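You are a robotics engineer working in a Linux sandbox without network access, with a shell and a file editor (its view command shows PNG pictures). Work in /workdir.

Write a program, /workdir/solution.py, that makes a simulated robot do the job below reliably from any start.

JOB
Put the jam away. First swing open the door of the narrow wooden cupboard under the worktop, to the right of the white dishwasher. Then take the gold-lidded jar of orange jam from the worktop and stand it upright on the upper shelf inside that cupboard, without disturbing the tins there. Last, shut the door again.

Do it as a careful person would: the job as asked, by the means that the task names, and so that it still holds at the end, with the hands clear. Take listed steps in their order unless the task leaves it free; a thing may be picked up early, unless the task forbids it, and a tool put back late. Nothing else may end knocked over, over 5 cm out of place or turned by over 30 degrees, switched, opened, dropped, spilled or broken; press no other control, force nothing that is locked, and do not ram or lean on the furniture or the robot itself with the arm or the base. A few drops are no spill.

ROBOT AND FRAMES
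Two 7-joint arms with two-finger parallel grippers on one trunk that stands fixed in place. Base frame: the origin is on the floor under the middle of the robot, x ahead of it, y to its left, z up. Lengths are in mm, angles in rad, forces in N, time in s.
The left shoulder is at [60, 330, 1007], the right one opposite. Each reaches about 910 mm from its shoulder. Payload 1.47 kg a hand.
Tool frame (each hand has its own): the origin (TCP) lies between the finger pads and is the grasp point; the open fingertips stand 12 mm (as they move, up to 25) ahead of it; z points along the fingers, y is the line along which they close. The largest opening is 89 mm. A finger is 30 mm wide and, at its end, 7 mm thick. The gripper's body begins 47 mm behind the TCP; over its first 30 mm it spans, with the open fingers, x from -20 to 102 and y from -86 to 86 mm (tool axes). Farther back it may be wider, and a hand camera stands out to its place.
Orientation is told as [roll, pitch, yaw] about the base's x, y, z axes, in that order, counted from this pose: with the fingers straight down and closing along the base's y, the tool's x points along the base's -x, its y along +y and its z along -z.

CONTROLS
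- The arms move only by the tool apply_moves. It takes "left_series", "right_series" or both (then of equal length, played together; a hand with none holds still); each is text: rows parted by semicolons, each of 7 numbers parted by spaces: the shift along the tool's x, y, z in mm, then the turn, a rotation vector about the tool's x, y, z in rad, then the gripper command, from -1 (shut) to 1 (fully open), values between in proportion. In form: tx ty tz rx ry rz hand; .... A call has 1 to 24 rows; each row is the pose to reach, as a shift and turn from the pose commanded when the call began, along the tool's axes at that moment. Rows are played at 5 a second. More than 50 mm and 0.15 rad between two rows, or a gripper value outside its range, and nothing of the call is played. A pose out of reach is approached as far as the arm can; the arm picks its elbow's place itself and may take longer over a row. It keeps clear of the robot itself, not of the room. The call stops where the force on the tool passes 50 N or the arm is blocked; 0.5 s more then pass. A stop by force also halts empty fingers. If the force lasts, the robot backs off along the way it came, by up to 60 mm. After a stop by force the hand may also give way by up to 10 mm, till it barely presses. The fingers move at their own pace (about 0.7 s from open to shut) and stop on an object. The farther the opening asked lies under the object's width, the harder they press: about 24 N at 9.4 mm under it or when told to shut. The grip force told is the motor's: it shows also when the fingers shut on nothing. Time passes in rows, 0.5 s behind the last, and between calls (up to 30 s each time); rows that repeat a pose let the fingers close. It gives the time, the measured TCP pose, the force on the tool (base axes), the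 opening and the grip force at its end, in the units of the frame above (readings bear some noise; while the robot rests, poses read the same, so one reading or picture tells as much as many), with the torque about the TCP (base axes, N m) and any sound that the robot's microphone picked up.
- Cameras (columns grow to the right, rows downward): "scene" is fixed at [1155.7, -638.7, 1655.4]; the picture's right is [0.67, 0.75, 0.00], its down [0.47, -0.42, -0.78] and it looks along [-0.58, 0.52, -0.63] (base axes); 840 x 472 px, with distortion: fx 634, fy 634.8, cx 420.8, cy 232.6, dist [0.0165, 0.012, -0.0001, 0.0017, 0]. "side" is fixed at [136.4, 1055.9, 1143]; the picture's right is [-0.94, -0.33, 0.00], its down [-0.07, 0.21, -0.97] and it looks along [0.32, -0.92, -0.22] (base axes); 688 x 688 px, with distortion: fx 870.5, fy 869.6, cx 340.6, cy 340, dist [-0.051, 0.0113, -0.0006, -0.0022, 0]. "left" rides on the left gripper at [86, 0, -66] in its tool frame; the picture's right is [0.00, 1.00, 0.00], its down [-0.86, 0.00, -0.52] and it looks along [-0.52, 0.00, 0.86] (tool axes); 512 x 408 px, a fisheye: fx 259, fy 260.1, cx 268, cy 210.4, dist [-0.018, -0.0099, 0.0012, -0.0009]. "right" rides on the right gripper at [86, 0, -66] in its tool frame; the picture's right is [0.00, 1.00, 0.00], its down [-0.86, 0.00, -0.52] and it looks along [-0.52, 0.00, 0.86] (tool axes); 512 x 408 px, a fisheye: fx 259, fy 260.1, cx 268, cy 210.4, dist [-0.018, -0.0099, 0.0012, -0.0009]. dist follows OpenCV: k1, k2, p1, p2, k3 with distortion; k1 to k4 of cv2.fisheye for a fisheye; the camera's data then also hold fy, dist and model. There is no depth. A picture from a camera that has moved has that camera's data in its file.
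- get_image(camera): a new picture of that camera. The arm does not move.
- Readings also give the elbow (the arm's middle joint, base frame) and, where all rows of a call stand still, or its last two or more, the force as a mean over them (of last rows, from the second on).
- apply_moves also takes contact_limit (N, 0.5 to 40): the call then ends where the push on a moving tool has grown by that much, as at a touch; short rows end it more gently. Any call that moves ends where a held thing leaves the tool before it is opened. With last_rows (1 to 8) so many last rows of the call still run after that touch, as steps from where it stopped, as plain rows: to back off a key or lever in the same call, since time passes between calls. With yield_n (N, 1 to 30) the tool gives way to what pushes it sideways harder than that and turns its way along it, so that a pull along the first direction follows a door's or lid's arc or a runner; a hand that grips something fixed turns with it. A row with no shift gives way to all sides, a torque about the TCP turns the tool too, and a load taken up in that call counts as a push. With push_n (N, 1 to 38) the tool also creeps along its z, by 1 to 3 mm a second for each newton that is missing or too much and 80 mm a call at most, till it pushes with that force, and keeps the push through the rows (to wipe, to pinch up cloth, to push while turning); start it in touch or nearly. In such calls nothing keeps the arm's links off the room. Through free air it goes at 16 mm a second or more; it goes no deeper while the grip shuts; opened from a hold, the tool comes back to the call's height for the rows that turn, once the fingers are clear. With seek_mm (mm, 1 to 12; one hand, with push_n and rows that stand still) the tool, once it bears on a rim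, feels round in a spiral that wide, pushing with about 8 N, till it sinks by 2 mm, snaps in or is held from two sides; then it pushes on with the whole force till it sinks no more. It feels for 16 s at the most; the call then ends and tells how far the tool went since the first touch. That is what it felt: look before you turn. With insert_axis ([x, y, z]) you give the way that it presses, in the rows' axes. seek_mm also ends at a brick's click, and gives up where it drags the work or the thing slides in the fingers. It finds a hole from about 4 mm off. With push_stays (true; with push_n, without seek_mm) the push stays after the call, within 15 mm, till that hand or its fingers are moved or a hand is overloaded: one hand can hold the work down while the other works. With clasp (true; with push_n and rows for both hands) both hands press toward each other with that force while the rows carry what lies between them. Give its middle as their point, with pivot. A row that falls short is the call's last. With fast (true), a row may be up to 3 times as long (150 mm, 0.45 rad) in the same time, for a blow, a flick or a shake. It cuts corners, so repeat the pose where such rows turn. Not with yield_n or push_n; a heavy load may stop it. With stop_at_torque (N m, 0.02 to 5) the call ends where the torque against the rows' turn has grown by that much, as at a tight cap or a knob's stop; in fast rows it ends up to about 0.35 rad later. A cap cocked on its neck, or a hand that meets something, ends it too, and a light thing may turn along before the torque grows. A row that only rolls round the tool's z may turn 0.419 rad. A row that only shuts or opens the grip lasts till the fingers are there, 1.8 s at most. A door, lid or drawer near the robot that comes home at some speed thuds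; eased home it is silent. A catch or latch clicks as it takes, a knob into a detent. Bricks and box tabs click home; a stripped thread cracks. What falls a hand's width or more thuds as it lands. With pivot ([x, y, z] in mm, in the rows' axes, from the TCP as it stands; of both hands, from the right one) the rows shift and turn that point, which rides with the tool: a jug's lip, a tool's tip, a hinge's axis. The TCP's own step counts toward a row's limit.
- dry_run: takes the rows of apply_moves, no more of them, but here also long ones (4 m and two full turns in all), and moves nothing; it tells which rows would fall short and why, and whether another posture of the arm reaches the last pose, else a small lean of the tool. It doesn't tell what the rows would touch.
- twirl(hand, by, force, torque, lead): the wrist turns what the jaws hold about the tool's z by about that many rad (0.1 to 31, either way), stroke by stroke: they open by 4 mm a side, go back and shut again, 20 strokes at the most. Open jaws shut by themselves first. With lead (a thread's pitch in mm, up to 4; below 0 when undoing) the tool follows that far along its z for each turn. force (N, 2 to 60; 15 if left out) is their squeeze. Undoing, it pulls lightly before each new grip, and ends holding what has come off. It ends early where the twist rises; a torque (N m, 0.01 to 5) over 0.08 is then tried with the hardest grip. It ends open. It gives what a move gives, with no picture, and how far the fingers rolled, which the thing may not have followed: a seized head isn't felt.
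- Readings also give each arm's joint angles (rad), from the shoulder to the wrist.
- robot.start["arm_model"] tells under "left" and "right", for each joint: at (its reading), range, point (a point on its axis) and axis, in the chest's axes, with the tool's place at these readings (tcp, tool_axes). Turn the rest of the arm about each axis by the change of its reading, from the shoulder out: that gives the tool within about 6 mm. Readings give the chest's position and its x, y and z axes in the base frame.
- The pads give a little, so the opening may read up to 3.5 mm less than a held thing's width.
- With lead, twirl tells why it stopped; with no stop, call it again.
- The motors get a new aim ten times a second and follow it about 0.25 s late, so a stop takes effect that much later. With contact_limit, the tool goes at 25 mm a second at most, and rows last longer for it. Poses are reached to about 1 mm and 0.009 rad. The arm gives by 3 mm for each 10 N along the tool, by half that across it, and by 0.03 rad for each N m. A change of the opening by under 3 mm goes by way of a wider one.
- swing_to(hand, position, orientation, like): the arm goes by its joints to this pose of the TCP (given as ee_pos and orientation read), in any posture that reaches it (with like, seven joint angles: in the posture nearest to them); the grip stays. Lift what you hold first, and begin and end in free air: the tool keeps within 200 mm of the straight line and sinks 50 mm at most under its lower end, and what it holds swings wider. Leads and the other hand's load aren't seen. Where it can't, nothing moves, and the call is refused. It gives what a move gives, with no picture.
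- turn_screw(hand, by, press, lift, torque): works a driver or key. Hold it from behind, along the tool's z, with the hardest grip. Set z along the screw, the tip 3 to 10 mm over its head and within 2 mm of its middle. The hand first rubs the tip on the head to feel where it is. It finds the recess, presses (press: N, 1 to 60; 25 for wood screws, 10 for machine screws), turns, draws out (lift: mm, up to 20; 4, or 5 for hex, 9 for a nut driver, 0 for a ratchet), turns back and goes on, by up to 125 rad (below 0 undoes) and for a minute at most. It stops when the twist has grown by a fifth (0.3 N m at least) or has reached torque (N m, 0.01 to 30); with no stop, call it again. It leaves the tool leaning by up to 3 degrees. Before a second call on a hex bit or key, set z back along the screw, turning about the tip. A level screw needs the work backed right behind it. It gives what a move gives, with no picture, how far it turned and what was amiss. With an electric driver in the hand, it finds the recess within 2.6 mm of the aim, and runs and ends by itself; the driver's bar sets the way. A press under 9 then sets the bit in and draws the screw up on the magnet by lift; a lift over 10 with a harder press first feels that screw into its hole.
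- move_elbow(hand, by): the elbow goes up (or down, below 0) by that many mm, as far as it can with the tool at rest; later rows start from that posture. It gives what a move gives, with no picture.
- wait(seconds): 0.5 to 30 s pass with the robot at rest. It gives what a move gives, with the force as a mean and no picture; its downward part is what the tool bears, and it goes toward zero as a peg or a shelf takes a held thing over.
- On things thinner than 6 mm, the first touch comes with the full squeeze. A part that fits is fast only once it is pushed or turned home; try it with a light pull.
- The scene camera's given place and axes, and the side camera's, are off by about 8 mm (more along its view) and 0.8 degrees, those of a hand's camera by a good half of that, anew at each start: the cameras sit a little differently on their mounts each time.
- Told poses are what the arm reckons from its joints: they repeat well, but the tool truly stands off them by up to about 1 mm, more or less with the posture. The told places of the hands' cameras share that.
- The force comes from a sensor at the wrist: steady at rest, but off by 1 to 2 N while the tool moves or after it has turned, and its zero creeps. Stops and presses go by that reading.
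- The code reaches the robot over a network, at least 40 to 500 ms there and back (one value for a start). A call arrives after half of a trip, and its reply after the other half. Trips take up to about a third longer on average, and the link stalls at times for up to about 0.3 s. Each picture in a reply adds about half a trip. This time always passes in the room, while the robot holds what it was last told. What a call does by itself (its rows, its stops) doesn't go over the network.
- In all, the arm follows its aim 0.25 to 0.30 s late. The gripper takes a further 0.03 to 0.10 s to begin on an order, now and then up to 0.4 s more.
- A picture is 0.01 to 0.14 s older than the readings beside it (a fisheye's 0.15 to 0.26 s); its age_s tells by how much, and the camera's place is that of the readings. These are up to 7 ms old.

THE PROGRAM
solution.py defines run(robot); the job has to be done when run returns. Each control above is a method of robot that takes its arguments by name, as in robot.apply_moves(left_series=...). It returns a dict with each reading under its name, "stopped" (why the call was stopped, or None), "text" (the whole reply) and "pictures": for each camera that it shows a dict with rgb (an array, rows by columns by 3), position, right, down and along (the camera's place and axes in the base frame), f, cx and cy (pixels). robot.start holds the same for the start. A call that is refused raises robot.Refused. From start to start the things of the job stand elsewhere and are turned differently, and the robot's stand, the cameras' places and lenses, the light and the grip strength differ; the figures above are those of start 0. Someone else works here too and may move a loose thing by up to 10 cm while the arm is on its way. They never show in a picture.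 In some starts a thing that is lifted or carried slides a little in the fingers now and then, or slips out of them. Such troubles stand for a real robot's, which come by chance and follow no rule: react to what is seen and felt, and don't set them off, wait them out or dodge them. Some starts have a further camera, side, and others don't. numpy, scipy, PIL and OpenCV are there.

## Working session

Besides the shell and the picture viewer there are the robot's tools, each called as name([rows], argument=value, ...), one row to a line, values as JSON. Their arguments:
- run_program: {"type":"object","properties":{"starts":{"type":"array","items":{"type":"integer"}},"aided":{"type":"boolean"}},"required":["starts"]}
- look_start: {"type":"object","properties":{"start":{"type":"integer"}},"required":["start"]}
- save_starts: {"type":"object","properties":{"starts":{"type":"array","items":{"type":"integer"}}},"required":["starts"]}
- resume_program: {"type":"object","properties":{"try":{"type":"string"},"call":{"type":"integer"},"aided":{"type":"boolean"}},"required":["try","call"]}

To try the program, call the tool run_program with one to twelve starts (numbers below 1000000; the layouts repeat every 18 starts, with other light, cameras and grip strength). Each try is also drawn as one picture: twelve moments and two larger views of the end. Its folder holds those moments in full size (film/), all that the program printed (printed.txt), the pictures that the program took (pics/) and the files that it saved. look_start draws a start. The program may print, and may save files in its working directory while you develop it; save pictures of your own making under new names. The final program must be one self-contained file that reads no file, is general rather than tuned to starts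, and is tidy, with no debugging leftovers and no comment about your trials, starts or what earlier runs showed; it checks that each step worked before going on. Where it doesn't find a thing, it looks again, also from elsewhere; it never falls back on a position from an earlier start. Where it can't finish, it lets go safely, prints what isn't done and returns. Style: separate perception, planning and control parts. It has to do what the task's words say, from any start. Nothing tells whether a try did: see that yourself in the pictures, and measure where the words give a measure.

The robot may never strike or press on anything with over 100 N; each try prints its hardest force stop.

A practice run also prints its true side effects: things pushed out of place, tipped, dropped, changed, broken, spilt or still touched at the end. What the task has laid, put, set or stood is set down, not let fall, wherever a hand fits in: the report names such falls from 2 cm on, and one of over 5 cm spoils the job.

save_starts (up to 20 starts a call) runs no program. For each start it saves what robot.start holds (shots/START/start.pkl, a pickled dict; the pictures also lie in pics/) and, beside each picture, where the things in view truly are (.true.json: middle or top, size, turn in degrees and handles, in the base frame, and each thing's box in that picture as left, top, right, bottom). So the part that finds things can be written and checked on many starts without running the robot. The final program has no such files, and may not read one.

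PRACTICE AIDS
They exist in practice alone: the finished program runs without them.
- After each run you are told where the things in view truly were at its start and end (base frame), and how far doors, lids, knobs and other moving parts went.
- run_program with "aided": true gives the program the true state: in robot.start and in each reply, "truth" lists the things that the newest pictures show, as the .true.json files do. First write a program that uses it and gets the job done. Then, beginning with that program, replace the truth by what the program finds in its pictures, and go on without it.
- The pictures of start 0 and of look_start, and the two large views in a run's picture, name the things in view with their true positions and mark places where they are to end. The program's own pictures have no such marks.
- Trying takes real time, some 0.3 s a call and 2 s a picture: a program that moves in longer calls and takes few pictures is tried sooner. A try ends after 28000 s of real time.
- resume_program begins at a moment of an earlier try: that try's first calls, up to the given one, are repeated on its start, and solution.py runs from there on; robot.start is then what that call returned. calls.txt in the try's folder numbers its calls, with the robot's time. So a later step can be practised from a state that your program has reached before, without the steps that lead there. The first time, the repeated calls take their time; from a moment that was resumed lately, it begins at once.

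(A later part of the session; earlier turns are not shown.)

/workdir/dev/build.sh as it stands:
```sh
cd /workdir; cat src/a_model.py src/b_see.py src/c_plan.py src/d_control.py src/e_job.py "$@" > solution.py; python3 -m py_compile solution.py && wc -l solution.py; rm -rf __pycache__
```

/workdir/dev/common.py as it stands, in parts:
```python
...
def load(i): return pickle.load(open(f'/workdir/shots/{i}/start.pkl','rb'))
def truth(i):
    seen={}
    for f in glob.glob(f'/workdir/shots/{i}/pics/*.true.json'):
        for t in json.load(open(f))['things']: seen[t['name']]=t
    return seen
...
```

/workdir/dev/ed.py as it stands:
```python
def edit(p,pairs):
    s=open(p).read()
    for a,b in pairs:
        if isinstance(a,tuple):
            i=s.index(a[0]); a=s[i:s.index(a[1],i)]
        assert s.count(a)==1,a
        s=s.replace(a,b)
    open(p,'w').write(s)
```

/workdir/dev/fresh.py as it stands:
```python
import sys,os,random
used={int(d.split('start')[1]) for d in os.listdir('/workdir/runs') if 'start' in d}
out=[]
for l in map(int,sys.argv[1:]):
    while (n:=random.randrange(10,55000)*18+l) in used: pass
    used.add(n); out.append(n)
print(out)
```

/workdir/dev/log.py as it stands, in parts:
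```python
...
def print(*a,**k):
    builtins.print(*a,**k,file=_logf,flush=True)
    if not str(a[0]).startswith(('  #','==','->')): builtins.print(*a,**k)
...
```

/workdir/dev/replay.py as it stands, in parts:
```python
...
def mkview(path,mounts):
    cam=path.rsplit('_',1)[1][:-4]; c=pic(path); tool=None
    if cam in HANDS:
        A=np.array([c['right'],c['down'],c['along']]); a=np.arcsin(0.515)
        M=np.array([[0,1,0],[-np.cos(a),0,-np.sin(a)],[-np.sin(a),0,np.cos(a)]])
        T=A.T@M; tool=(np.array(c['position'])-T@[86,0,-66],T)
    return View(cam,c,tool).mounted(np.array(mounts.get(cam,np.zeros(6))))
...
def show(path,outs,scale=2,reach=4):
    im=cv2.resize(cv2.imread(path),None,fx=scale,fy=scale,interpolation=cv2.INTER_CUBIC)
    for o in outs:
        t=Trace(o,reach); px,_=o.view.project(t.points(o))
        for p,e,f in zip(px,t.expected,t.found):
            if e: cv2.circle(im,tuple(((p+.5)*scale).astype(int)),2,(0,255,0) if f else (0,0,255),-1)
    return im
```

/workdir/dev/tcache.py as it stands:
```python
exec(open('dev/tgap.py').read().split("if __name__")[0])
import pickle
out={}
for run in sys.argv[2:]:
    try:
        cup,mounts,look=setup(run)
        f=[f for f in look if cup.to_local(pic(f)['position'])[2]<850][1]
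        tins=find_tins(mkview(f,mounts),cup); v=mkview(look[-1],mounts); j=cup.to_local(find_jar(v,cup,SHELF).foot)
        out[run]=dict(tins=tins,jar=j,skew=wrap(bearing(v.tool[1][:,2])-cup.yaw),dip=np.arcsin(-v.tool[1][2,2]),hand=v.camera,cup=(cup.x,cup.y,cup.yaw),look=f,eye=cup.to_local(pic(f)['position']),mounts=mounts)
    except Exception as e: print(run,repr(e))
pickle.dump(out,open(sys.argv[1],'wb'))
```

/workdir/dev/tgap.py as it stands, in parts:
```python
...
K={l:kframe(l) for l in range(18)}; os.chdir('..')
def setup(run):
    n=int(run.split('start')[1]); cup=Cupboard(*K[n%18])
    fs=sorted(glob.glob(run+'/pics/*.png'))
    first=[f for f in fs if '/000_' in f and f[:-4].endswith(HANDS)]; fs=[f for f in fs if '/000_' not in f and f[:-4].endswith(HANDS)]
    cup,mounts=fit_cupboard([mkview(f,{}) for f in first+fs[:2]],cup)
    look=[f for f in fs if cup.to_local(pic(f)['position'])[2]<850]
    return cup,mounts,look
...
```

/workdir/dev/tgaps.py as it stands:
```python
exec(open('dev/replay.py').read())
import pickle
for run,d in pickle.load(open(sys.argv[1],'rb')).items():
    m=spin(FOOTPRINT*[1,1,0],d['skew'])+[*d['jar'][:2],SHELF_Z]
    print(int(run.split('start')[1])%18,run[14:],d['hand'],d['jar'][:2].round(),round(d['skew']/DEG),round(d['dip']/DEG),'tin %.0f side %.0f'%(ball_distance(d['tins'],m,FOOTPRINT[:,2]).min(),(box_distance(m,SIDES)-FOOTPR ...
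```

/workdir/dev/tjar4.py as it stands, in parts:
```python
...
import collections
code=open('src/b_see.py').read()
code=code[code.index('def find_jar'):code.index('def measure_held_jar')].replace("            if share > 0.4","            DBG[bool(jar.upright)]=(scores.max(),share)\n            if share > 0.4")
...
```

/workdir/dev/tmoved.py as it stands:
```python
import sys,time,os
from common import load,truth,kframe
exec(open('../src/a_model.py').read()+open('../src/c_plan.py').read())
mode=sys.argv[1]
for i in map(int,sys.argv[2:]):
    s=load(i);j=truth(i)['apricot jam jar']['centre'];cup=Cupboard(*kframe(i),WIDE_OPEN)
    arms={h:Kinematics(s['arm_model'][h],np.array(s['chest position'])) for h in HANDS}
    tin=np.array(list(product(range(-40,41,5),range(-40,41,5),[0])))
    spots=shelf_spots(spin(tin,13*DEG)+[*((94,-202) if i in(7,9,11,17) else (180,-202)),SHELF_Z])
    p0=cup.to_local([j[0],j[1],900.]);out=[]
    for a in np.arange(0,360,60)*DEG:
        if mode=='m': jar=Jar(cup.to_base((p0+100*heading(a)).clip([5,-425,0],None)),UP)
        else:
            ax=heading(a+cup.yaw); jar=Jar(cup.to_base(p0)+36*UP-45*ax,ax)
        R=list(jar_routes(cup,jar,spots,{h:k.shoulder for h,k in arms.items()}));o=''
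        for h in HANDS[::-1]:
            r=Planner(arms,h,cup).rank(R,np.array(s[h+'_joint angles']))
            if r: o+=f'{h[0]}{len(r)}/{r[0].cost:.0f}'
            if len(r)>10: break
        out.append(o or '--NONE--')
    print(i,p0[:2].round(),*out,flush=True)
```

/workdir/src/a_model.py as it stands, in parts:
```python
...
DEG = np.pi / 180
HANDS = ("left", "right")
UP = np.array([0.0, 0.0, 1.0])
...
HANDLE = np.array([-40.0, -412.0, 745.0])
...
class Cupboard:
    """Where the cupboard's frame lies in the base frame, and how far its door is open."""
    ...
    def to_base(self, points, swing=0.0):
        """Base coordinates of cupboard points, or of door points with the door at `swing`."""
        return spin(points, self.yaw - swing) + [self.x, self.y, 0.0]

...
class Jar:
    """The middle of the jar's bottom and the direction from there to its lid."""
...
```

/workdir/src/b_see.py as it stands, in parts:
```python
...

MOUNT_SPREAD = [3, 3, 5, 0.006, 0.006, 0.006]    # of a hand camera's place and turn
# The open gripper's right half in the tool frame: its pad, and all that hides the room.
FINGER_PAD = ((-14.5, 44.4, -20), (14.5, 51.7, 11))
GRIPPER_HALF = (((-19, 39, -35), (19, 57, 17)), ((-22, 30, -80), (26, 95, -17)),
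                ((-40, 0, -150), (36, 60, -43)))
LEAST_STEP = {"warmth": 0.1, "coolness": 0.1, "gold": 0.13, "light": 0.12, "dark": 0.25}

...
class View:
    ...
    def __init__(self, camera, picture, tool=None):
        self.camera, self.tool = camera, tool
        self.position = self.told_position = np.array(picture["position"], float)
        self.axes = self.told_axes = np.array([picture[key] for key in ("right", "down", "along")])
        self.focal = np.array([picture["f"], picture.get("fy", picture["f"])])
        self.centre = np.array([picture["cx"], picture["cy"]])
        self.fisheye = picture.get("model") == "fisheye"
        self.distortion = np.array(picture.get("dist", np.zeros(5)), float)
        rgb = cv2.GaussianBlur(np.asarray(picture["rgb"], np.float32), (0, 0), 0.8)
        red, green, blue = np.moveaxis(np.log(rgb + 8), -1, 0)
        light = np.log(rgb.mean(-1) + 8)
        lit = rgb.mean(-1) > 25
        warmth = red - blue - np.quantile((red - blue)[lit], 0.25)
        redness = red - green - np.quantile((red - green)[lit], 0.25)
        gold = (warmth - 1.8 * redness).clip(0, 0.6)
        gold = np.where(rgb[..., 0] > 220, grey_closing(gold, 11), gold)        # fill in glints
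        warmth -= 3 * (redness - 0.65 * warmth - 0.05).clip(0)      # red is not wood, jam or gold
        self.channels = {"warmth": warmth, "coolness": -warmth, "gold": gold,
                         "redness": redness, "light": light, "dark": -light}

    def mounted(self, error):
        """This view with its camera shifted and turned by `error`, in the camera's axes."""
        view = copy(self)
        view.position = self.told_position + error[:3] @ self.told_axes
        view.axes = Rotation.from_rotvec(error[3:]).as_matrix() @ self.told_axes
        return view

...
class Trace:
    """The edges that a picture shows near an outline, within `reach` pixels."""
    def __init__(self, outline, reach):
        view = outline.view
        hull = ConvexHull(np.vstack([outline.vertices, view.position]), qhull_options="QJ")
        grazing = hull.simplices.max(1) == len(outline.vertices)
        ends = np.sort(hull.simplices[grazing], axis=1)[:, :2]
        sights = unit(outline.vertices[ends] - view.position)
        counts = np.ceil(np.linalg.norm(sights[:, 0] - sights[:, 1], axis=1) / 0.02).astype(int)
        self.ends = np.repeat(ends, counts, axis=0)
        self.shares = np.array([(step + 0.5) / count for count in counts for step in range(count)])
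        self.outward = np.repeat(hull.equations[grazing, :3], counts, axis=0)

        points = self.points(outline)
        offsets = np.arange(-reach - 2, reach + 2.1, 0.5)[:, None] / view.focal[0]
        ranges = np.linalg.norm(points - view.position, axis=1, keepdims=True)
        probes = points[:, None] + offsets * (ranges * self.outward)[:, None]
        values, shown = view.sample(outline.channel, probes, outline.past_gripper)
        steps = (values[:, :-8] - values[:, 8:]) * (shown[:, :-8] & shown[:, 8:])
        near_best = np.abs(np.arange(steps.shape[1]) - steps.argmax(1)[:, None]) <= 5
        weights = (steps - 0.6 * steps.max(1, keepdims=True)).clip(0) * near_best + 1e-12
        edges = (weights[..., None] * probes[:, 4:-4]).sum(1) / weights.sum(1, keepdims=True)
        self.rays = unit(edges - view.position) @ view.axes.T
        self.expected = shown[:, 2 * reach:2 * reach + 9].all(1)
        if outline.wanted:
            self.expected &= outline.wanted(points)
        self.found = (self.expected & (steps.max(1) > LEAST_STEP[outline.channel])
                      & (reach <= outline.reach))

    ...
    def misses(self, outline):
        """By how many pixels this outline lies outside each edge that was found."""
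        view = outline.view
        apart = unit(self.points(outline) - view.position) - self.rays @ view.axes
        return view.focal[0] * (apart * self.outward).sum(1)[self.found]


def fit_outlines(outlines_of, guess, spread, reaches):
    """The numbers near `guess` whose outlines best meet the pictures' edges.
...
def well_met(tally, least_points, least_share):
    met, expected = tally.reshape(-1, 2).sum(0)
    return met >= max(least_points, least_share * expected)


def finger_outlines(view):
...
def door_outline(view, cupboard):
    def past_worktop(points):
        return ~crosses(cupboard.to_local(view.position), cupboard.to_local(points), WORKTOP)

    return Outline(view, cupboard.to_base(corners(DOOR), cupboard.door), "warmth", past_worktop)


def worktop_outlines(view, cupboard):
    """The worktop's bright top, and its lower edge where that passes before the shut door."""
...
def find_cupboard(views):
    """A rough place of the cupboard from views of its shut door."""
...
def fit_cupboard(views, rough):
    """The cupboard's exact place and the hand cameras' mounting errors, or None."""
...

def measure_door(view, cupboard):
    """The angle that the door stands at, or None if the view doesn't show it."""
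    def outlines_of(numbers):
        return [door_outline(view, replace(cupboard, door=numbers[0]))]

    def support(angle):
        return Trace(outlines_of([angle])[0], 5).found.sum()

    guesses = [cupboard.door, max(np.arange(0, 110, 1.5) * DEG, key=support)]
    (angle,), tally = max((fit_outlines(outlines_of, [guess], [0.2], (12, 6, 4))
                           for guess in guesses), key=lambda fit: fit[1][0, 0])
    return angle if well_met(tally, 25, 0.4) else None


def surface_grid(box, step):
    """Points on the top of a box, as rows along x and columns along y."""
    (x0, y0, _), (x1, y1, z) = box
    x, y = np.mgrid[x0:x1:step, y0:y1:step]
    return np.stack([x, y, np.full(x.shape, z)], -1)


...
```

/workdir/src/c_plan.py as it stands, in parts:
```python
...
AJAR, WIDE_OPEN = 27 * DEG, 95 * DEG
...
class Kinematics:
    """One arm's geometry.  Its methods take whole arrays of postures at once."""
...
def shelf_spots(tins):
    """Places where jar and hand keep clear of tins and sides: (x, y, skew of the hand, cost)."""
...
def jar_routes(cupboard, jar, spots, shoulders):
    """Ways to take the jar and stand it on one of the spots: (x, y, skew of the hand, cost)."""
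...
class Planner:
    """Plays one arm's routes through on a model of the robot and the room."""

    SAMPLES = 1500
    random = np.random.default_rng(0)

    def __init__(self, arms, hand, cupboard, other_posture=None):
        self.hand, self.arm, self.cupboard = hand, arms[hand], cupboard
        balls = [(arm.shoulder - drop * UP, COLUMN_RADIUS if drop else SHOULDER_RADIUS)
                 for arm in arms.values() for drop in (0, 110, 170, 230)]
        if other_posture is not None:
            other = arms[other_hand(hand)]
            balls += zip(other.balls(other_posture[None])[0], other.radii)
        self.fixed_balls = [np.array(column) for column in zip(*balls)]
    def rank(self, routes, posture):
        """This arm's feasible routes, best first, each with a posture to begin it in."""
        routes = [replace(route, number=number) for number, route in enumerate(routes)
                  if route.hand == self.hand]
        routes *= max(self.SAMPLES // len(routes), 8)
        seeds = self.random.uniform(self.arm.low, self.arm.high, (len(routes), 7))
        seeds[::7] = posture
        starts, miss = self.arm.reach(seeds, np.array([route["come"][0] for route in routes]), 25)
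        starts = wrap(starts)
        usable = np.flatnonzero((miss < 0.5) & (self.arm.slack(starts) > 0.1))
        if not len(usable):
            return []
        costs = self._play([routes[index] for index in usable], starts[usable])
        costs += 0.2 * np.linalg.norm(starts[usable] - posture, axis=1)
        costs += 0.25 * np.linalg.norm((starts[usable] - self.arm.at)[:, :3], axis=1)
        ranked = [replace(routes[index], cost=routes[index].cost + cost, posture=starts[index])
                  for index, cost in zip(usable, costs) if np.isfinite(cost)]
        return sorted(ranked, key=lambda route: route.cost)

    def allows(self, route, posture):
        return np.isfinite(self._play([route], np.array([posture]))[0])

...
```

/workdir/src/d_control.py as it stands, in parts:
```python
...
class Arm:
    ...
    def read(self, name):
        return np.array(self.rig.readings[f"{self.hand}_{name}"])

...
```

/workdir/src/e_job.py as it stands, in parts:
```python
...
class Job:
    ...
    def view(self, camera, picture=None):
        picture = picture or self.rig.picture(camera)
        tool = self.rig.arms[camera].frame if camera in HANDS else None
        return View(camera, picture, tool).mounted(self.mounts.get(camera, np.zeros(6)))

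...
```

```bash
cd /workdir && cat > dev/tallow.py <<'E'
exec(open('dev/replay.py').read())
import pickle,time
from common import load,truth
D={**pickle.load(open('/tmp/c1.pkl','rb')),**pickle.load(open('/tmp/c2.pkl','rb')),**pickle.load(open('/tmp/c4.pkl','rb'))}
rng=np.random.default_rng(int(sys.argv[1])); Planner.random=rng
np.set_printoptions(precision=2)
for run in sys.argv[2:]:
    d=D[run];l=int(run.split('start')[1])%18;spots=shelf_spots(d['tins'])
    print([(x,y,round(k/DEG),round(float(c),1)) for x,y,k,c in spots])
    s=load(l);j=truth(l)['apricot jam jar']['centre'];cup=Cupboard(*d['cup'],WIDE_OPEN)
    arms={h:Kinematics(s['arm_model'][h],np.array(s['chest position'])) for h in HANDS}
    for rep in range(3):
      R=list(jar_routes(cup,Jar(np.array([j[0],j[1],900.])+[*rng.normal(0,3,2),0],UP),spots,{h:k.shoulder for h,k in arms.items()}))
      for h in HANDS:
        p=Planner(arms,h,cup);r=p.rank(R,np.array(s[h+'_joint angles']))
        print(h,len(r),[(q.number,round(float(q.cost),1),int(p.allows(q,q.posture)),sum(int(p.allows(q,q.posture+rng.normal(0,.01,7))) for _ in range(3))) for q in r[:8]],flush=True)
E
export OMP_NUM_THREADS=1; python3 dev/tcache.py /tmp/c4.pkl runs/026_start930797; python3 dev/tallow.py 1 runs/026_start930797; for f in runs/026_start930797/pics/*.png; do basename $f; done | tr '\n' ' '
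```

```text
[(96, -355, -15, 13.2), (96, -340, 0, 11.1), (96, -315, 15, 10.4), (83, -355, -15, 10.2), (83, -335, 0, 8.0), (83, -315, 15, 9.4)]
left 7 [(226, 19.9, 1, 3), (45, 21.8, 1, 3), (228, 22.2, 0, 0), (198, 23.6, 0, 0), (216, 24.3, 1, 3), (216, 24.5, 1, 3), (216, 24.9, 1, 3)]
right 79 [(427, 17.2, 1, 3), (427, 17.2, 1, 3), (427, 17.2, 1, 3), (427, 17.2, 1, 3), (427, 17.2, 1, 3), (427, 17.2, 1, 3), (427, 17.2, 1, 3), (427, 17.2, 1, 3)]
left 6 [(207, 18.9, 1, 3), (199, 22.6, 1, 3), (216, 23.5, 1, 3), (46, 23.8, 0, 0), (181, 24.1, 1, 3), (198, 24.5, 1, 3)]
right 72 [(427, 17.2, 1, 3), (427, 17.2, 1, 3), (427, 17.2, 1, 3), (427, 17.2, 1, 3), (427, 17.2, 1, 3), (427, 17.2, 1, 3), (427, 17.2, 1, 3), (427, 17.2, 1, 3)]
left 10 [(207, 18.9, 1, 3), (199, 22.6, 1, 3), (216, 23.8, 1, 3), (181, 23.8, 1, 3), (216, 23.9, 1, 3), (180, 24.1, 1, 3), (229, 26.3, 1, 3), (99, 27.3, 0, 0)]
right 70 [(427, 17.2, 1, 3), (427, 17.2, 1, 3), (427, 17.2, 1, 3), (427, 17.2, 1, 3), (427, 17.2, 1, 3), (427, 17.2, 1, 3), (427, 17.2, 1, 3), (427, 17.2, 1, 3)]
000_left.png 000_right.png 000_scene.png 000_side.png 009_right.png 011_right.png 014_right.png 028_right.png 037_left.png 051_left.png 059_left.png 066_left.png 081_right.png 083_right.png 086_right.png 105_right.png 149_left.png 189_left.png 192_left.png 194_left.png 198_left.png 208_left.png 216_left.png 224_left.png 235_left.png 243_right.png 256_right.png 
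```

```bash
cd /workdir && cp -r src /tmp/src_v3 && python3 - <<'E'
exec(open('dev/ed.py').read())
edit('src/c_plan.py',[('''    SAMPLES = 1500
''','''    SAMPLES = 1500
    SHORT_LIST = (0, 1, 2, 4, 8, 16, 32, 64)     # neighbours in a ranking are much alike
'''),('''        """This arm's feasible routes, best first, each with a posture to begin it in."""
''','''        """Some of this arm's feasible routes, best first, each with a posture to begin it in."""
'''),('''        routes *= max(self.SAMPLES // len(routes), 8)
        seeds = self.random.uniform(self.arm.low, self.arm.high, (len(routes), 7))
        seeds[::7] = posture
''','''        count = len(routes)
        routes *= max(self.SAMPLES // count, 8)
        seeds = self.random.uniform(self.arm.low, self.arm.high, (len(routes), 7))
        seeds[:count] = posture
'''),('''        return sorted(ranked, key=lambda route: route.cost)
''','''        ranked.sort(key=lambda route: route.cost)
        return [ranked[place] for place in self.SHORT_LIST if place < len(ranked)]
''')])
edit('src/b_see.py',[('''MOUNT_SPREAD = [3, 3, 5, 0.006, 0.006, 0.006]    # of a hand camera's place and turn
''','''MOUNT_SPREAD = [3, 3, 5, 0.006, 0.006, 0.006]    # of a hand camera's place and turn
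STAND_SPREAD = [6, 6, 10, 0.011, 0.011, 0.011]   # and of a fixed camera's
'''),('''        self.camera, self.tool = camera, tool
''','''        self.camera, self.tool, self.error = camera, tool, np.zeros(6)
'''),('''        view = copy(self)
''','''        view = copy(self)
        view.error = error
'''),(('def measure_door(view, cupboard):','def surface_grid'),'''def measure_door(view, cupboard):
    """The door's angle and the camera's mounting error, or None if the view doesn't show it."""
    def outlines_of(numbers):
        mounted = view.mounted(numbers[1:])
        fingers = finger_outlines(mounted) if view.tool else []
        return [door_outline(mounted, replace(cupboard, door=numbers[0])), *fingers]

    def support(angle):
        return Trace(door_outline(view, replace(cupboard, door=angle)), leeway).found.sum()

    spread, leeway = (MOUNT_SPREAD, 6) if view.tool else (STAND_SPREAD, 16)
    guesses = [cupboard.door, max(np.arange(0, 110, 1.5) * DEG, key=support)]
    fits = [fit_outlines(outlines_of, [guess, *view.error], [0.2, *spread], (2 * leeway, leeway, 4))
            for guess in guesses]
    numbers, tally = max(fits, key=lambda fit: fit[1][0, 0])
    return (numbers[0], numbers[1:]) if well_met(tally[0], 25, 0.5) else None


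'''),('''        counts = np.ceil(np.linalg.norm(sights[:, 0] - sights[:, 1], axis=1) / 0.02).astype(int)
''','''        lengths = view.focal[0] * np.linalg.norm(sights[:, 0] - sights[:, 1], axis=1)
        counts = np.ceil(lengths / PROBE_SPACING).astype(int)
'''),('''LEAST_STEP =''','''PROBE_SPACING = 5.2                              # pixels along an outline
LEAST_STEP =''')])
E
sed -n '/^def measure_door/,/^def surface_grid/p' src/b_see.py | tail -8
cat > dev/tdoor.py <<'E'
exec(open('dev/tgap.py').read().split("def setup")[0])
import pickle,time
out={}
for run in sys.argv[2:]:
    n=int(run.split('start')[1]); true=Cupboard(*K[n%18])
    al=sorted(glob.glob(run+'/pics/*.png'))
    first=[f for f in al if '/000_' in f and f[:-4].endswith(HANDS)]; room=[f for f in al if not f[:-4].endswith(HANDS)]; fs=[f for f in al if '/000_' not in f and f[:-4].endswith(HANDS)]
    hv=[mkview(f,{}) for f in first]
    fit=fit_cupboard(hv,find_cupboard(hv+[mkview(f,{}) for f in room if '/000_' in f]))
    if not fit: print(run,'no first fit'); continue
    cup,mounts=fit_cupboard(hv+[mkview(f,{}) for f in fs[1:3]],fit[0]); m0=dict(mounts)
    seq=[(fs[0],0),(fs[3],27),(fs[4],27),(fs[5],95)]+list(zip(fs[-4:],(95,27,27,0)))
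    if n==172328: seq=seq[:4]+list(zip(fs[14:],(95,27,27,27,0,0)))
    rec=[];mid=None
    for k,(f,a) in enumerate(seq):
        v=mkview(f,mounts); t=time.time(); r=measure_door(v,replace(cup,door=a*DEG)); t=time.time()-t
        sh=0
        if r:
            mounts[v.camera]=r[1]; o=door_outline(v.mounted(r[1]),replace(cup,door=r[0])); tr=Trace(o,4); sh=(abs(tr.misses(o))<2).sum()/tr.expected.sum()
        rec.append((f,a,r and r[0]/DEG,sh,t))
        if k==3: mid=dict(mounts)
    wrong=[(f,a,e,(r:=measure_door(mkview(f,m0),replace(cup,door=e*DEG))) and r[0]/DEG) for (f,a),e in ((seq[0],10),(seq[1],0),(seq[3],60),(seq[2],35))]
    rr=[(f,(r:=measure_door(mkview(f,{}),replace(cup,door=(27 if '/16' in f else 0)*DEG))) and r[0]/DEG) for f in room[:6]]
    V=[mkview(f,{}) for f,_ in seq]
    def outl(x):
        M=[v.mounted(x[:12].reshape(2,6)[HANDS.index(v.camera)]) for v in V]
        return [o for v,a in zip(M,x[12:]) for o in [door_outline(v,replace(true,door=a))]+finger_outlines(v)+worktop_outlines(v,true)[:1]]
    x,_=fit_outlines(outl,np.r_[np.zeros(12),[a*DEG for _,a in seq]],2*MOUNT_SPREAD+[.01 if a else .001 for _,a in seq],(16,6,4))
    ref=dict(zip(HANDS,x[:12].reshape(2,6)))
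    out[run]=dict(rec=rec,wrong=wrong,room=rr,m0=m0,mid=mid,end=mounts,ref=ref,cams=[v.camera for v in V],cuperr=cup.to_base(HANDLE)-true.to_base(HANDLE))
    pickle.dump(out,open(sys.argv[1],'wb'))
E
export OMP_NUM_THREADS=1; time (timeout 560 python3 dev/tdoor.py /tmp/d1.pkl runs/026* runs/024* runs/021* & timeout 560 python3 dev/tdoor.py /tmp/d2.pkl runs/025* runs/023* runs/020*; wait)
```

```text
    guesses = [cupboard.door, max(np.arange(0, 110, 1.5) * DEG, key=support)]
    fits = [fit_outlines(outlines_of, [guess, *view.error], [0.2, *spread], (2 * leeway, leeway, 4))
            for guess in guesses]
    numbers, tally = max(fits, key=lambda fit: fit[1][0, 0])
    return (numbers[0], numbers[1:]) if well_met(tally[0], 25, 0.5) else None


def surface_grid(box, step):
real	9m20.014s
user	18m13.584s
sys	0m2.121s
```

```bash
cd /workdir && cat > dev/tdoor2.py <<'E'
import pickle,numpy as np
from scipy.spatial.transform import Rotation as R
np.set_printoptions(precision=2,suppress=True,linewidth=200)
D={**pickle.load(open('/tmp/d1.pkl','rb')),**pickle.load(open('/tmp/d2.pkl','rb'))}
rec=[r for d in D.values() for r in d['rec']]; print(len(D),'runs',len(rec),'views; none:',[r[0] for r in rec if r[2] is None])
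q=lambda a:np.quantile(a,[0,.05,.5,.95,1])
for a in(0,27,95): print(a,q([r[2]-a for r in rec if r[1]==a and r[2] is not None]),'share',q([r[3] for r in rec if r[1]==a]))
print('time',q([r[4] for r in rec]))
w=[r for d in D.values() for r in d['wrong']]; print('wrong expectation:',len(w),[r for r in w if r[3] is None or abs(r[3]-r[1])>2])
for c in('scene','side'):
    rr=[r for d in D.values() for r in d['room'] if '000_'+c in r[0]]; print(c,len(rr),'none',sum(r[1] is None for r in rr),np.sort([r[1] for r in rr if r[1] is not None]).round())
print([(f[-13:],a and round(float(a),1)) for f,a in D['runs/026_start172328']['room']])
P=np.array([[x,y,300] for x in(-100,0,100) for y in(-60,40)],float)
def err(m,r):
    f=lambda e:(lambda Q:300*Q[:,:2]/Q[:,2:])((P-e[:3])@R.from_rotvec(e[3:]).as_matrix().T)
    return np.linalg.norm(f(m)-f(r),axis=1).max()
for h in('left','right'):
    for k in('m0','mid','end'): print(h,k,q([err(d[k][h],d['ref'][h]) for d in D.values() if h in d['cams']]))
print('handle err',q([np.linalg.norm(d['cuperr']) for d in D.values()]))
E
python3 dev/tdoor2.py
```

```text
53 runs 426 views; none: []
0 [-0.62 -0.4   0.03  0.63  0.84] share [0.97 0.99 0.99 1.   1.  ]
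27 [-1.36 -1.16 -0.61 -0.06  0.17] share [0.71 0.76 0.9  0.97 0.99]
95 [-0.64 -0.51 -0.23 -0.07  0.08] share [0.91 0.97 0.99 0.99 1.  ]
time [0.61 0.68 1.01 1.22 1.49]
wrong expectation: 212 []
scene 53 none 1 [-2. -2. -2. -2. -2. -2. -2. -2. -2. -2. -2. -2. -2. -2. -2. -2. -2. -1. -1. -1. -1. -1. -1. -1. -1. -1. -1. -1. -1. -1. -1. -1. -1. -1. -1. -1. -1. -1. -0. -0. -0. -0. -0. -0. -0. -0.  0.  0.  0.
  0.  0.  1.]
side 53 none 0 [-3. -3. -3. -3. -3. -2. -2. -2. -2. -2. -2. -2. -2. -2. -2. -2. -2. -2. -2. -2. -2. -2. -2. -2. -2. -2. -2. -2. -2. -2. -2. -1. -1. -1. -1. -1. -1. -1. -1. -1. -1. -1. -1. -1. -0. -0. -0. -0. -0.
 -0.  0.  0.  1.]
[('000_scene.png', -0.8), ('/000_side.png', -2.5), ('166_scene.png', 28.4), ('/167_side.png', 24.8), ('188_scene.png', -0.9), ('/189_side.png', -2.5)]
left m0 [0.27 0.45 2.21 3.33 3.68]
left mid [0.26 0.38 0.99 2.25 2.5 ]
left end [0.26 0.46 1.27 3.1  3.73]
right m0 [0.37 0.4  0.82 1.59 3.4 ]
right mid [0.56 0.71 1.34 2.36 3.4 ]
right end [0.34 0.39 0.84 1.75 2.53]
handle err [0.34 0.41 1.15 2.   2.38]
```

```bash
cd /workdir && python3 - <<'E'
exec(open('dev/ed.py').read())
edit('src/b_see.py',[('''    """The door's angle and the camera's mounting error, or None if the view doesn't show it."""
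''','''    """The door's angle, allowing for the camera's mounting error, or None if it doesn't show."""
'''),('''    return (numbers[0], numbers[1:]) if well_met''','''    return numbers[0] if well_met''')])
E
export OMP_NUM_THREADS=1; python3 dev/tallow.py 1 runs/026_start930797 | cut -c1-190 & (cd dev; sed -i 's/if len(r)>10: break/if len(r)>5: break/' tmoved.py; timeout 500 python3 tmoved.py m 17 7 9 0 13 14 > /tmp/a.txt); wait; cat /tmp/a.txt; sh dev/build.sh; awk 'length>100' solution.py; python3 -m pyflakes solution.py 2>&1 | head -3; md5sum solution.py; cp solution.py /tmp/solution_v4.py; python3 dev/fresh.py 14 14 17 17 0 13 16 7 15 8
```

```text
[(96, -355, -15, 13.2), (96, -340, 0, 11.1), (96, -315, 15, 10.4), (83, -355, -15, 10.2), (83, -335, 0, 8.0), (83, -315, 15, 9.4)]
left 4 [(226, 19.9, 1, 3), (45, 21.8, 1, 3), (198, 23.6, 0, 0), (216, 24.5, 1, 3)]
right 7 [(390, 16.1, 1, 3), (391, 16.4, 1, 3), (409, 16.4, 0, 0), (388, 17.8, 1, 3), (262, 18.4, 1, 3), (280, 19.4, 1, 3), (253, 21.6, 1, 3)]
left 4 [(207, 19.2, 1, 3), (226, 19.9, 1, 3), (190, 21.4, 1, 3), (199, 23.3, 1, 3)]
right 7 [(390, 16.1, 1, 3), (391, 16.4, 1, 3), (409, 16.4, 0, 0), (427, 17.4, 1, 3), (406, 18.3, 1, 3), (407, 18.8, 0, 0), (396, 21.7, 1, 3)]
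left 4 [(199, 22.6, 1, 3), (208, 23.1, 0, 0), (228, 23.9, 0, 0), (73, 29.5, 0, 1)]
right 8 [(390, 16.1, 1, 3), (391, 16.4, 1, 3), (409, 16.4, 0, 0), (427, 17.0, 1, 3), (388, 18.3, 1, 3), (261, 18.8, 1, 3), (423, 21.2, 1, 3), (272, 27.7, 1, 3)]
17 [ 193. -247.] r8/14 r8/14 r8/13 r8/13 r7/13 r7/13
7 [  64. -423.] r8/13 r8/15 r8/13 r8/14 r8/12 r8/14
9 [  15. -362.] r8/13 r8/14 r8/12 r8/12 r8/13 r8/13
0 [ 156. -419.] r7/8 r8/8 r8/8 r8/8 r8/8 r8/8
13 [  68. -340.] r6/8 r6/9 r7/8 r7/7 r7/7 r7/8
14 [ 136. -380.] r8/8 r8/8 r8/8 r8/7 r8/8 r7/8
1379 solution.py
python3.13: No module named pyflakes
78eb0662a8d5d778f97d739f96c946a3  solution.py
[514760, 12830, 666449, 174869, 1584, 306535, 835072, 500245, 516057, 539612]
```

run_program(starts=[172328,930797,514760,12830,666449,174869,1584,306535,835072,500245,516057,539612])

```text
start 172328: the program ran to its end; ended at 288 s after 129 calls; force stops 0; side effects: none; picture: runs/028_start172328/film.png
truly, at the start (base frame, mm): end cupboard door middle [477.0, -122.0, 509.0], turned to 0.0 degrees (shut 0.0, open 108.0); apricot jam jar middle [457.0, -322.0, 951.0], turned -137.0 degrees; lid middle [457.0, -322.0, 999.0], turned -137.0 degrees; kettle switch middle [669.0, -439.0, 938.0], turned to 0.0 degrees (shut 0.0, open 14.0); dishwasher start button middle [669.0, 94.0, 771.0], slid to -0.0 (shut 0.0, open 2.0); kettle lid middle [774.0, -471.0, 1115.0], turned to -0.0 degrees (shut 0.0, open 82.0)
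truly, at the end (base frame, mm): end cupboard door middle [477.0, -122.0, 509.0], turned to 0.0 degrees (shut 0.0, open 108.0); apricot jam jar middle [513.0, -209.0, 570.0], turned -90.0 degrees
truly, parts that move: end cupboard door turns from 0 (shut) to 108 (open) degrees: 0 at the start, 0 to 95.6 on the way, 0 at the end; kettle switch turns from 0 (shut) to 14 (open) degrees: 0 at the start, 0 to 0 on the way, 0 at the end; dishwasher start button slides from 0 (shut) to 2 (open) mm: -0 at the start, -0 to -0 on the way, -0 at the end; kettle lid turns from 0 (shut) to 82 (open) degrees: -0 at the start, -0 to -0 on the way, -0 at the end
Done: the jar stands on the upper shelf and the door is shut.

start 930797: the program ran to its end; ended at 290 s after 130 calls; force stops 0; side effects: none; picture: runs/028_start930797/film.png
truly, at the start (base frame, mm): end cupboard door middle [513.0, -87.0, 509.0], turned to 0.0 degrees (shut 0.0, open 108.0); apricot jam jar middle [627.0, -233.0, 951.0], turned 156.0 degrees; lid middle [627.0, -233.0, 999.0], turned 156.0 degrees
truly, at the end (base frame, mm): end cupboard door middle [513.0, -87.0, 509.0], turned to 0.0 degrees (shut 0.0, open 108.0); apricot jam jar middle [489.0, -218.0, 570.0], turned 150.0 degrees
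truly, parts that move: end cupboard door turns from 0 (shut) to 108 (open) degrees: 0 at the start, 0 to 95.5 on the way, 0 at the end; kettle switch turns from 0 (shut) to 14 (open) degrees: 0 at the start, 0 to 0 on the way, 0 at the end; dishwasher start button slides from 0 (shut) to 2 (open) mm: -0 at the start, -0 to -0 on the way, -0 at the end; kettle lid turns from 0 (shut) to 82 (open) degrees: -0 at the start, -0 to -0 on the way, -0 at the end
Done: the jar stands on the upper shelf and the door is shut.

start 514760: the program ran to its end; ended at 277 s after 116 calls; force stops 0; side effects: none; picture: runs/028_start514760/film.png
truly, at the start (base frame, mm): end cupboard door middle [477.0, -122.0, 509.0], turned to 0.0 degrees (shut 0.0, open 108.0); apricot jam jar middle [457.0, -322.0, 951.0], turned -137.0 degrees; lid middle [457.0, -322.0, 999.0], turned -137.0 degrees
truly, at the end (base frame, mm): end cupboard door middle [477.0, -122.0, 509.0], turned to 0.0 degrees (shut 0.0, open 108.0); apricot jam jar middle [474.0, -247.0, 570.0], turned -117.0 degrees
truly, parts that move: end cupboard door turns from 0 (shut) to 108 (open) degrees: 0 at the start, 0 to 95.7 on the way, 0 at the end; kettle switch turns from 0 (shut) to 14 (open) degrees: 0 at the start, 0 to 0 on the way, 0 at the end; dishwasher start button slides from 0 (shut) to 2 (open) mm: -0 at the start, -0 to -0 on the way, -0 at the end; kettle lid turns from 0 (shut) to 82 (open) degrees: -0 at the start, -0 to -0 on the way, -0 at the end
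Done: the jar stands on the upper shelf and the door is shut.

start 12830: the program ran to its end; ended at 266 s after 119 calls; force stops 0; side effects: none; picture: runs/028_start12830/film.png
truly, at the start (base frame, mm): end cupboard door middle [477.0, -122.0, 509.0], turned to 0.0 degrees (shut 0.0, open 108.0); apricot jam jar middle [457.0, -322.0, 951.0], turned -137.0 degrees; lid middle [457.0, -322.0, 999.0], turned -137.0 degrees
truly, at the end (base frame, mm): end cupboard door middle [477.0, -122.0, 509.0], turned to 0.0 degrees (shut 0.0, open 108.0); apricot jam jar middle [515.0, -209.0, 570.0], turned -93.0 degrees
truly, parts that move: end cupboard door turns from 0 (shut) to 108 (open) degrees: 0 at the start, 0 to 95.8 on the way, 0 at the end; kettle switch turns from 0 (shut) to 14 (open) degrees: 0 at the start, 0 to 0 on the way, 0 at the end; dishwasher start button slides from 0 (shut) to 2 (open) mm: -0 at the start, -0 to -0 on the way, -0 at the end; kettle lid turns from 0 (shut) to 82 (open) degrees: -0 at the start, -0 to -0 on the way, -0 at the end
Done: the jar stands on the upper shelf and the door is shut.

start 666449: the program ran to its end; ended at 287 s after 123 calls; force stops 0; side effects: none; picture: runs/028_start666449/film.png
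truly, at the start (base frame, mm): end cupboard door middle [513.0, -87.0, 509.0], turned to 0.0 degrees (shut 0.0, open 108.0); apricot jam jar middle [627.0, -233.0, 951.0], turned 156.0 degrees; lid middle [627.0, -233.0, 999.0], turned 156.0 degrees
truly, at the end (base frame, mm): end cupboard door middle [513.0, -87.0, 509.0], turned to 0.0 degrees (shut 0.0, open 108.0); apricot jam jar middle [472.0, -230.0, 570.0], turned 145.0 degrees
truly, parts that move: end cupboard door turns from 0 (shut) to 108 (open) degrees: 0 at the start, 0 to 95.6 on the way, 0 at the end; kettle switch turns from 0 (shut) to 14 (open) degrees: 0 at the start, 0 to 0 on the way, 0 at the end; dishwasher start button slides from 0 (shut) to 2 (open) mm: -0 at the start, -0 to -0 on the way, -0 at the end; kettle lid turns from 0 (shut) to 82 (open) degrees: -0 at the start, -0 to -0 on the way, -0 at the end
Done: the jar stands on the upper shelf and the door is shut.

start 174869: the program ran to its end; ended at 279 s after 130 calls; force stops 0; side effects: none; picture: runs/028_start174869/film.png
truly, at the start (base frame, mm): end cupboard door middle [513.0, -87.0, 509.0], turned to 0.0 degrees (shut 0.0, open 108.0); apricot jam jar middle [627.0, -233.0, 951.0], turned 156.0 degrees; lid middle [627.0, -233.0, 999.0], turned 156.0 degrees
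truly, at the end (base frame, mm): end cupboard door middle [513.0, -87.0, 509.0], turned to 0.0 degrees (shut 0.0, open 108.0); apricot jam jar middle [486.0, -217.0, 570.0], turned 162.0 degrees
truly, parts that move: end cupboard door turns from 0 (shut) to 108 (open) degrees: 0 at the start, 0 to 95.7 on the way, 0 at the end; kettle switch turns from 0 (shut) to 14 (open) degrees: 0 at the start, 0 to 0 on the way, 0 at the end; dishwasher start button slides from 0 (shut) to 2 (open) mm: -0 at the start, -0 to -0 on the way, -0 at the end; kettle lid turns from 0 (shut) to 82 (open) degrees: -0 at the start, -0 to -0 on the way, -0 at the end
Done: the jar stands on the upper shelf and the door is shut.

start 1584: the program ran to its end; ended at 261 s after 116 calls; force stops 0; side effects: none; picture: runs/028_start1584/film.png
truly, at the start (base frame, mm): end cupboard door middle [674.0, 51.0, 509.0], turned to 0.0 degrees (shut 0.0, open 108.0); apricot jam jar middle [821.0, -144.0, 951.0], turned 13.0 degrees
truly, at the end (base frame, mm): end cupboard door middle [674.0, 51.0, 509.0], turned to 0.0 degrees (shut 0.0, open 108.0); apricot jam jar middle [761.0, -65.0, 570.0], turned 29.0 degrees
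truly, parts that move: end cupboard door turns from 0 (shut) to 108 (open) degrees: 0 at the start, 0 to 95.2 on the way, 0 at the end; light switch rocker turns from -7 (shut) to 7 (open) degrees: 7 at the start, 7 to 7 on the way, 7 at the end; dishwasher start button slides from 0 (shut) to 2 (open) mm: -0 at the start, -0 to -0 on the way, -0 at the end; kettle switch turns from 0 (shut) to 14 (open) degrees: 0 at the start, 0 to 0 on the way, 0 at the end; kettle lid turns from 0 (shut) to 82 (open) degrees: -0 at the start, -0 to -0 on the way, -0 at the end
Done: the jar stands on the upper shelf and the door is shut.

start 306535: the program ran to its end; ended at 251 s after 114 calls; force stops 0; side effects: none; picture: runs/028_start306535/film.png
truly, at the start (base frame, mm): end cupboard door middle [724.0, 1.0, 509.0], turned to 0.0 degrees (shut 0.0, open 108.0); apricot jam jar middle [783.0, -115.0, 951.0], turned 106.0 degrees
truly, at the end (base frame, mm): end cupboard door middle [724.0, 1.0, 509.0], turned to -0.0 degrees (shut 0.0, open 108.0); apricot jam jar middle [798.0, -95.0, 570.0], turned 117.0 degrees
truly, parts that move: end cupboard door turns from 0 (shut) to 108 (open) degrees: 0 at the start, 0 to 95.4 on the way, -0 at the end; dishwasher start button slides from 0 (shut) to 2 (open) mm: -0 at the start, -0 to -0 on the way, -0 at the end; kettle switch turns from 0 (shut) to 14 (open) degrees: 0 at the start, 0 to 0 on the way, 0 at the end; kettle lid turns from 0 (shut) to 82 (open) degrees: -0 at the start, -0 to -0 on the way, -0 at the end
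Done: the jar stands on the upper shelf and the door is shut.

start 835072: the program ran to its end; ended at 279 s after 114 calls; force stops 0; side effects: none; picture: runs/028_start835072/film.png
truly, at the start (base frame, mm): end cupboard door middle [724.0, 1.0, 509.0], turned to 0.0 degrees (shut 0.0, open 108.0); apricot jam jar middle [785.0, -134.0, 951.0], turned 133.0 degrees
truly, at the end (base frame, mm): end cupboard door middle [724.0, 1.0, 509.0], turned to 0.0 degrees (shut 0.0, open 108.0); apricot jam jar middle [796.0, -89.0, 570.0], turned 122.0 degrees
truly, parts that move: end cupboard door turns from 0 (shut) to 108 (open) degrees: 0 at the start, 0 to 95.5 on the way, 0 at the end; dishwasher start button slides from 0 (shut) to 2 (open) mm: -0 at the start, -0 to -0 on the way, -0 at the end; kettle switch turns from 0 (shut) to 14 (open) degrees: 0 at the start, 0 to 0 on the way, 0 at the end; kettle lid turns from 0 (shut) to 82 (open) degrees: -0 at the start, -0 to -0 on the way, -0 at the end
Done: the jar stands on the upper shelf and the door is shut.

start 500245: the program ran to its end; ended at 273 s after 122 calls; force stops 0; side effects: none; picture: runs/028_start500245/film.png
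truly, at the start (base frame, mm): end cupboard door middle [654.0, -299.0, 509.0], turned to 0.0 degrees (shut 0.0, open 108.0); apricot jam jar middle [552.0, -478.0, 951.0], turned 89.0 degrees; lid middle [552.0, -478.0, 999.0], turned 89.0 degrees
truly, at the end (base frame, mm): end cupboard door middle [654.0, -299.0, 509.0], turned to -0.0 degrees (shut 0.0, open 108.0); apricot jam jar middle [640.0, -434.0, 570.0], turned 88.0 degrees
truly, parts that move: end cupboard door turns from 0 (shut) to 108 (open) degrees: 0 at the start, 0 to 95.4 on the way, -0 at the end; dishwasher start button slides from 0 (shut) to 2 (open) mm: -0 at the start, -0 to -0 on the way, -0 at the end; kettle switch turns from 0 (shut) to 14 (open) degrees: 0 at the start, 0 to 0 on the way, 0 at the end
Done: the jar stands on the upper shelf and the door is shut.

start 516057: the program ran to its end; ended at 346 s after 160 calls; force stops 0; side effects: none; picture: runs/028_start516057/film.png
truly, at the start (base frame, mm): end cupboard door middle [513.0, -157.0, 509.0], turned to 0.0 degrees (shut 0.0, open 108.0); apricot jam jar middle [455.0, -378.0, 951.0], turned 140.0 degrees; lid middle [455.0, -378.0, 999.0], turned 140.0 degrees
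truly, at the end (base frame, mm): end cupboard door middle [513.0, -157.0, 509.0], turned to 0.0 degrees (shut 0.0, open 108.0); apricot jam jar middle [496.0, -297.0, 570.0], turned -167.0 degrees
truly, parts that move: end cupboard door turns from 0 (shut) to 108 (open) degrees: 0 at the start, 0 to 95.3 on the way, 0 at the end; kettle switch turns from 0 (shut) to 14 (open) degrees: 0 at the start, 0 to 0 on the way, 0 at the end; kettle lid turns from 0 (shut) to 82 (open) degrees: -0 at the start, -0 to -0 on the way, -0 at the end; dishwasher start button slides from 0 (shut) to 2 (open) mm: -0 at the start, -0 to -0 on the way, -0 at the end
Backing off: the left arm stopped: what it holds slipped, and the fingers closed to 61 mm.
Done: the jar stands on the upper shelf and the door is shut.

start 539612: the program ran to its end; ended at 282 s after 122 calls; force stops 0; side effects: none; picture: runs/028_start539612/film.png
truly, at the start (base frame, mm): end cupboard door middle [513.0, -16.0, 509.0], turned to 0.0 degrees (shut 0.0, open 108.0); apricot jam jar middle [511.0, -239.0, 951.0], turned 2.0 degrees; lid middle [511.0, -239.0, 999.0], turned 2.0 degrees; kettle switch middle [704.0, -333.0, 938.0], turned to 0.0 degrees (shut 0.0, open 14.0)
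truly, at the end (base frame, mm): end cupboard door middle [513.0, -16.0, 509.0], turned to 0.0 degrees (shut 0.0, open 108.0); apricot jam jar middle [510.0, -144.0, 570.0], turned 30.0 degrees
truly, parts that move: end cupboard door turns from 0 (shut) to 108 (open) degrees: 0 at the start, 0 to 95.7 on the way, 0 at the end; kettle switch turns from 0 (shut) to 14 (open) degrees: 0 at the start, 0 to 0 on the way, 0 at the end; kettle lid turns from 0 (shut) to 82 (open) degrees: -0 at the start, -0 to -0 on the way, -0 at the end; dishwasher start button slides from 0 (shut) to 2 (open) mm: -0 at the start, -0 to -0 on the way, -0 at the end
Done: the jar stands on the upper shelf and the door is shut.
```

```bash
cd /workdir && export OMP_NUM_THREADS=1; python3 dev/tins3.py runs/028* | grep -v tight | cut -d' ' -f1-4 | tr '\n' ';'; echo; python3 dev/tcache.py /tmp/c3.pkl runs/028*; python3 dev/tgaps.py /tmp/c3.pkl; for r in runs/028*; do printf "%s/%s " $(grep -c swing_to $r/calls.txt) $(grep -c dry_run $r/calls.txt); done; echo; python3 dev/fresh.py 1 2 3 4 5 6 9 10 11 12 17 7; md5sum solution.py
```

```text
0 35 028_start12830 14;0 84 028_start1584 0;0 57 028_start172328 14;0 84 028_start174869 17;0 46 028_start306535 13;0 45 028_start500245 7;0 27 028_start514760 14;0 40 028_start516057 15;0 12 028_start539612 8;0 68 028_start666449 17;0 8 028_start835072 16;0 56 028_start930797 17;12 runs; fewest patches;
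14 12830 left [  98. -260.] -30 30 tin 116 side 89
0 1584 right [  98. -338.] -30 30 tin 41 side 41
14 172328 left [  98. -259.] -30 30 tin 117 side 88
17 174869 right [  83. -335.] 0 30 tin 12 side 9
13 306535 right [  84. -320.] -15 30 tin 46 side 42
7 500245 right [  96. -329.] 0 30 tin 15 side 15
14 514760 left [  98. -316.] -31 30 tin 149 side 63
15 516057 left [  97. -336.] -30 30 tin 46 side 43
8 539612 left [ 100. -316.] -30 30 tin 55 side 63
17 666449 right [  83. -356.] -15 30 tin 14 side 7
16 835072 right [  83. -314.] -15 30 tin 192 side 48
17 930797 right [  85. -333.] 0 30 tin 11 side 11
25/10 23/9 32/13 34/12 22/8 32/8 22/10 34/12 26/10 28/12 24/8 34/12 
[79903, 110234, 713145, 320926, 207059, 697956, 910683, 746740, 520229, 629940, 652517, 364237]
78eb0662a8d5d778f97d739f96c946a3  solution.py
```

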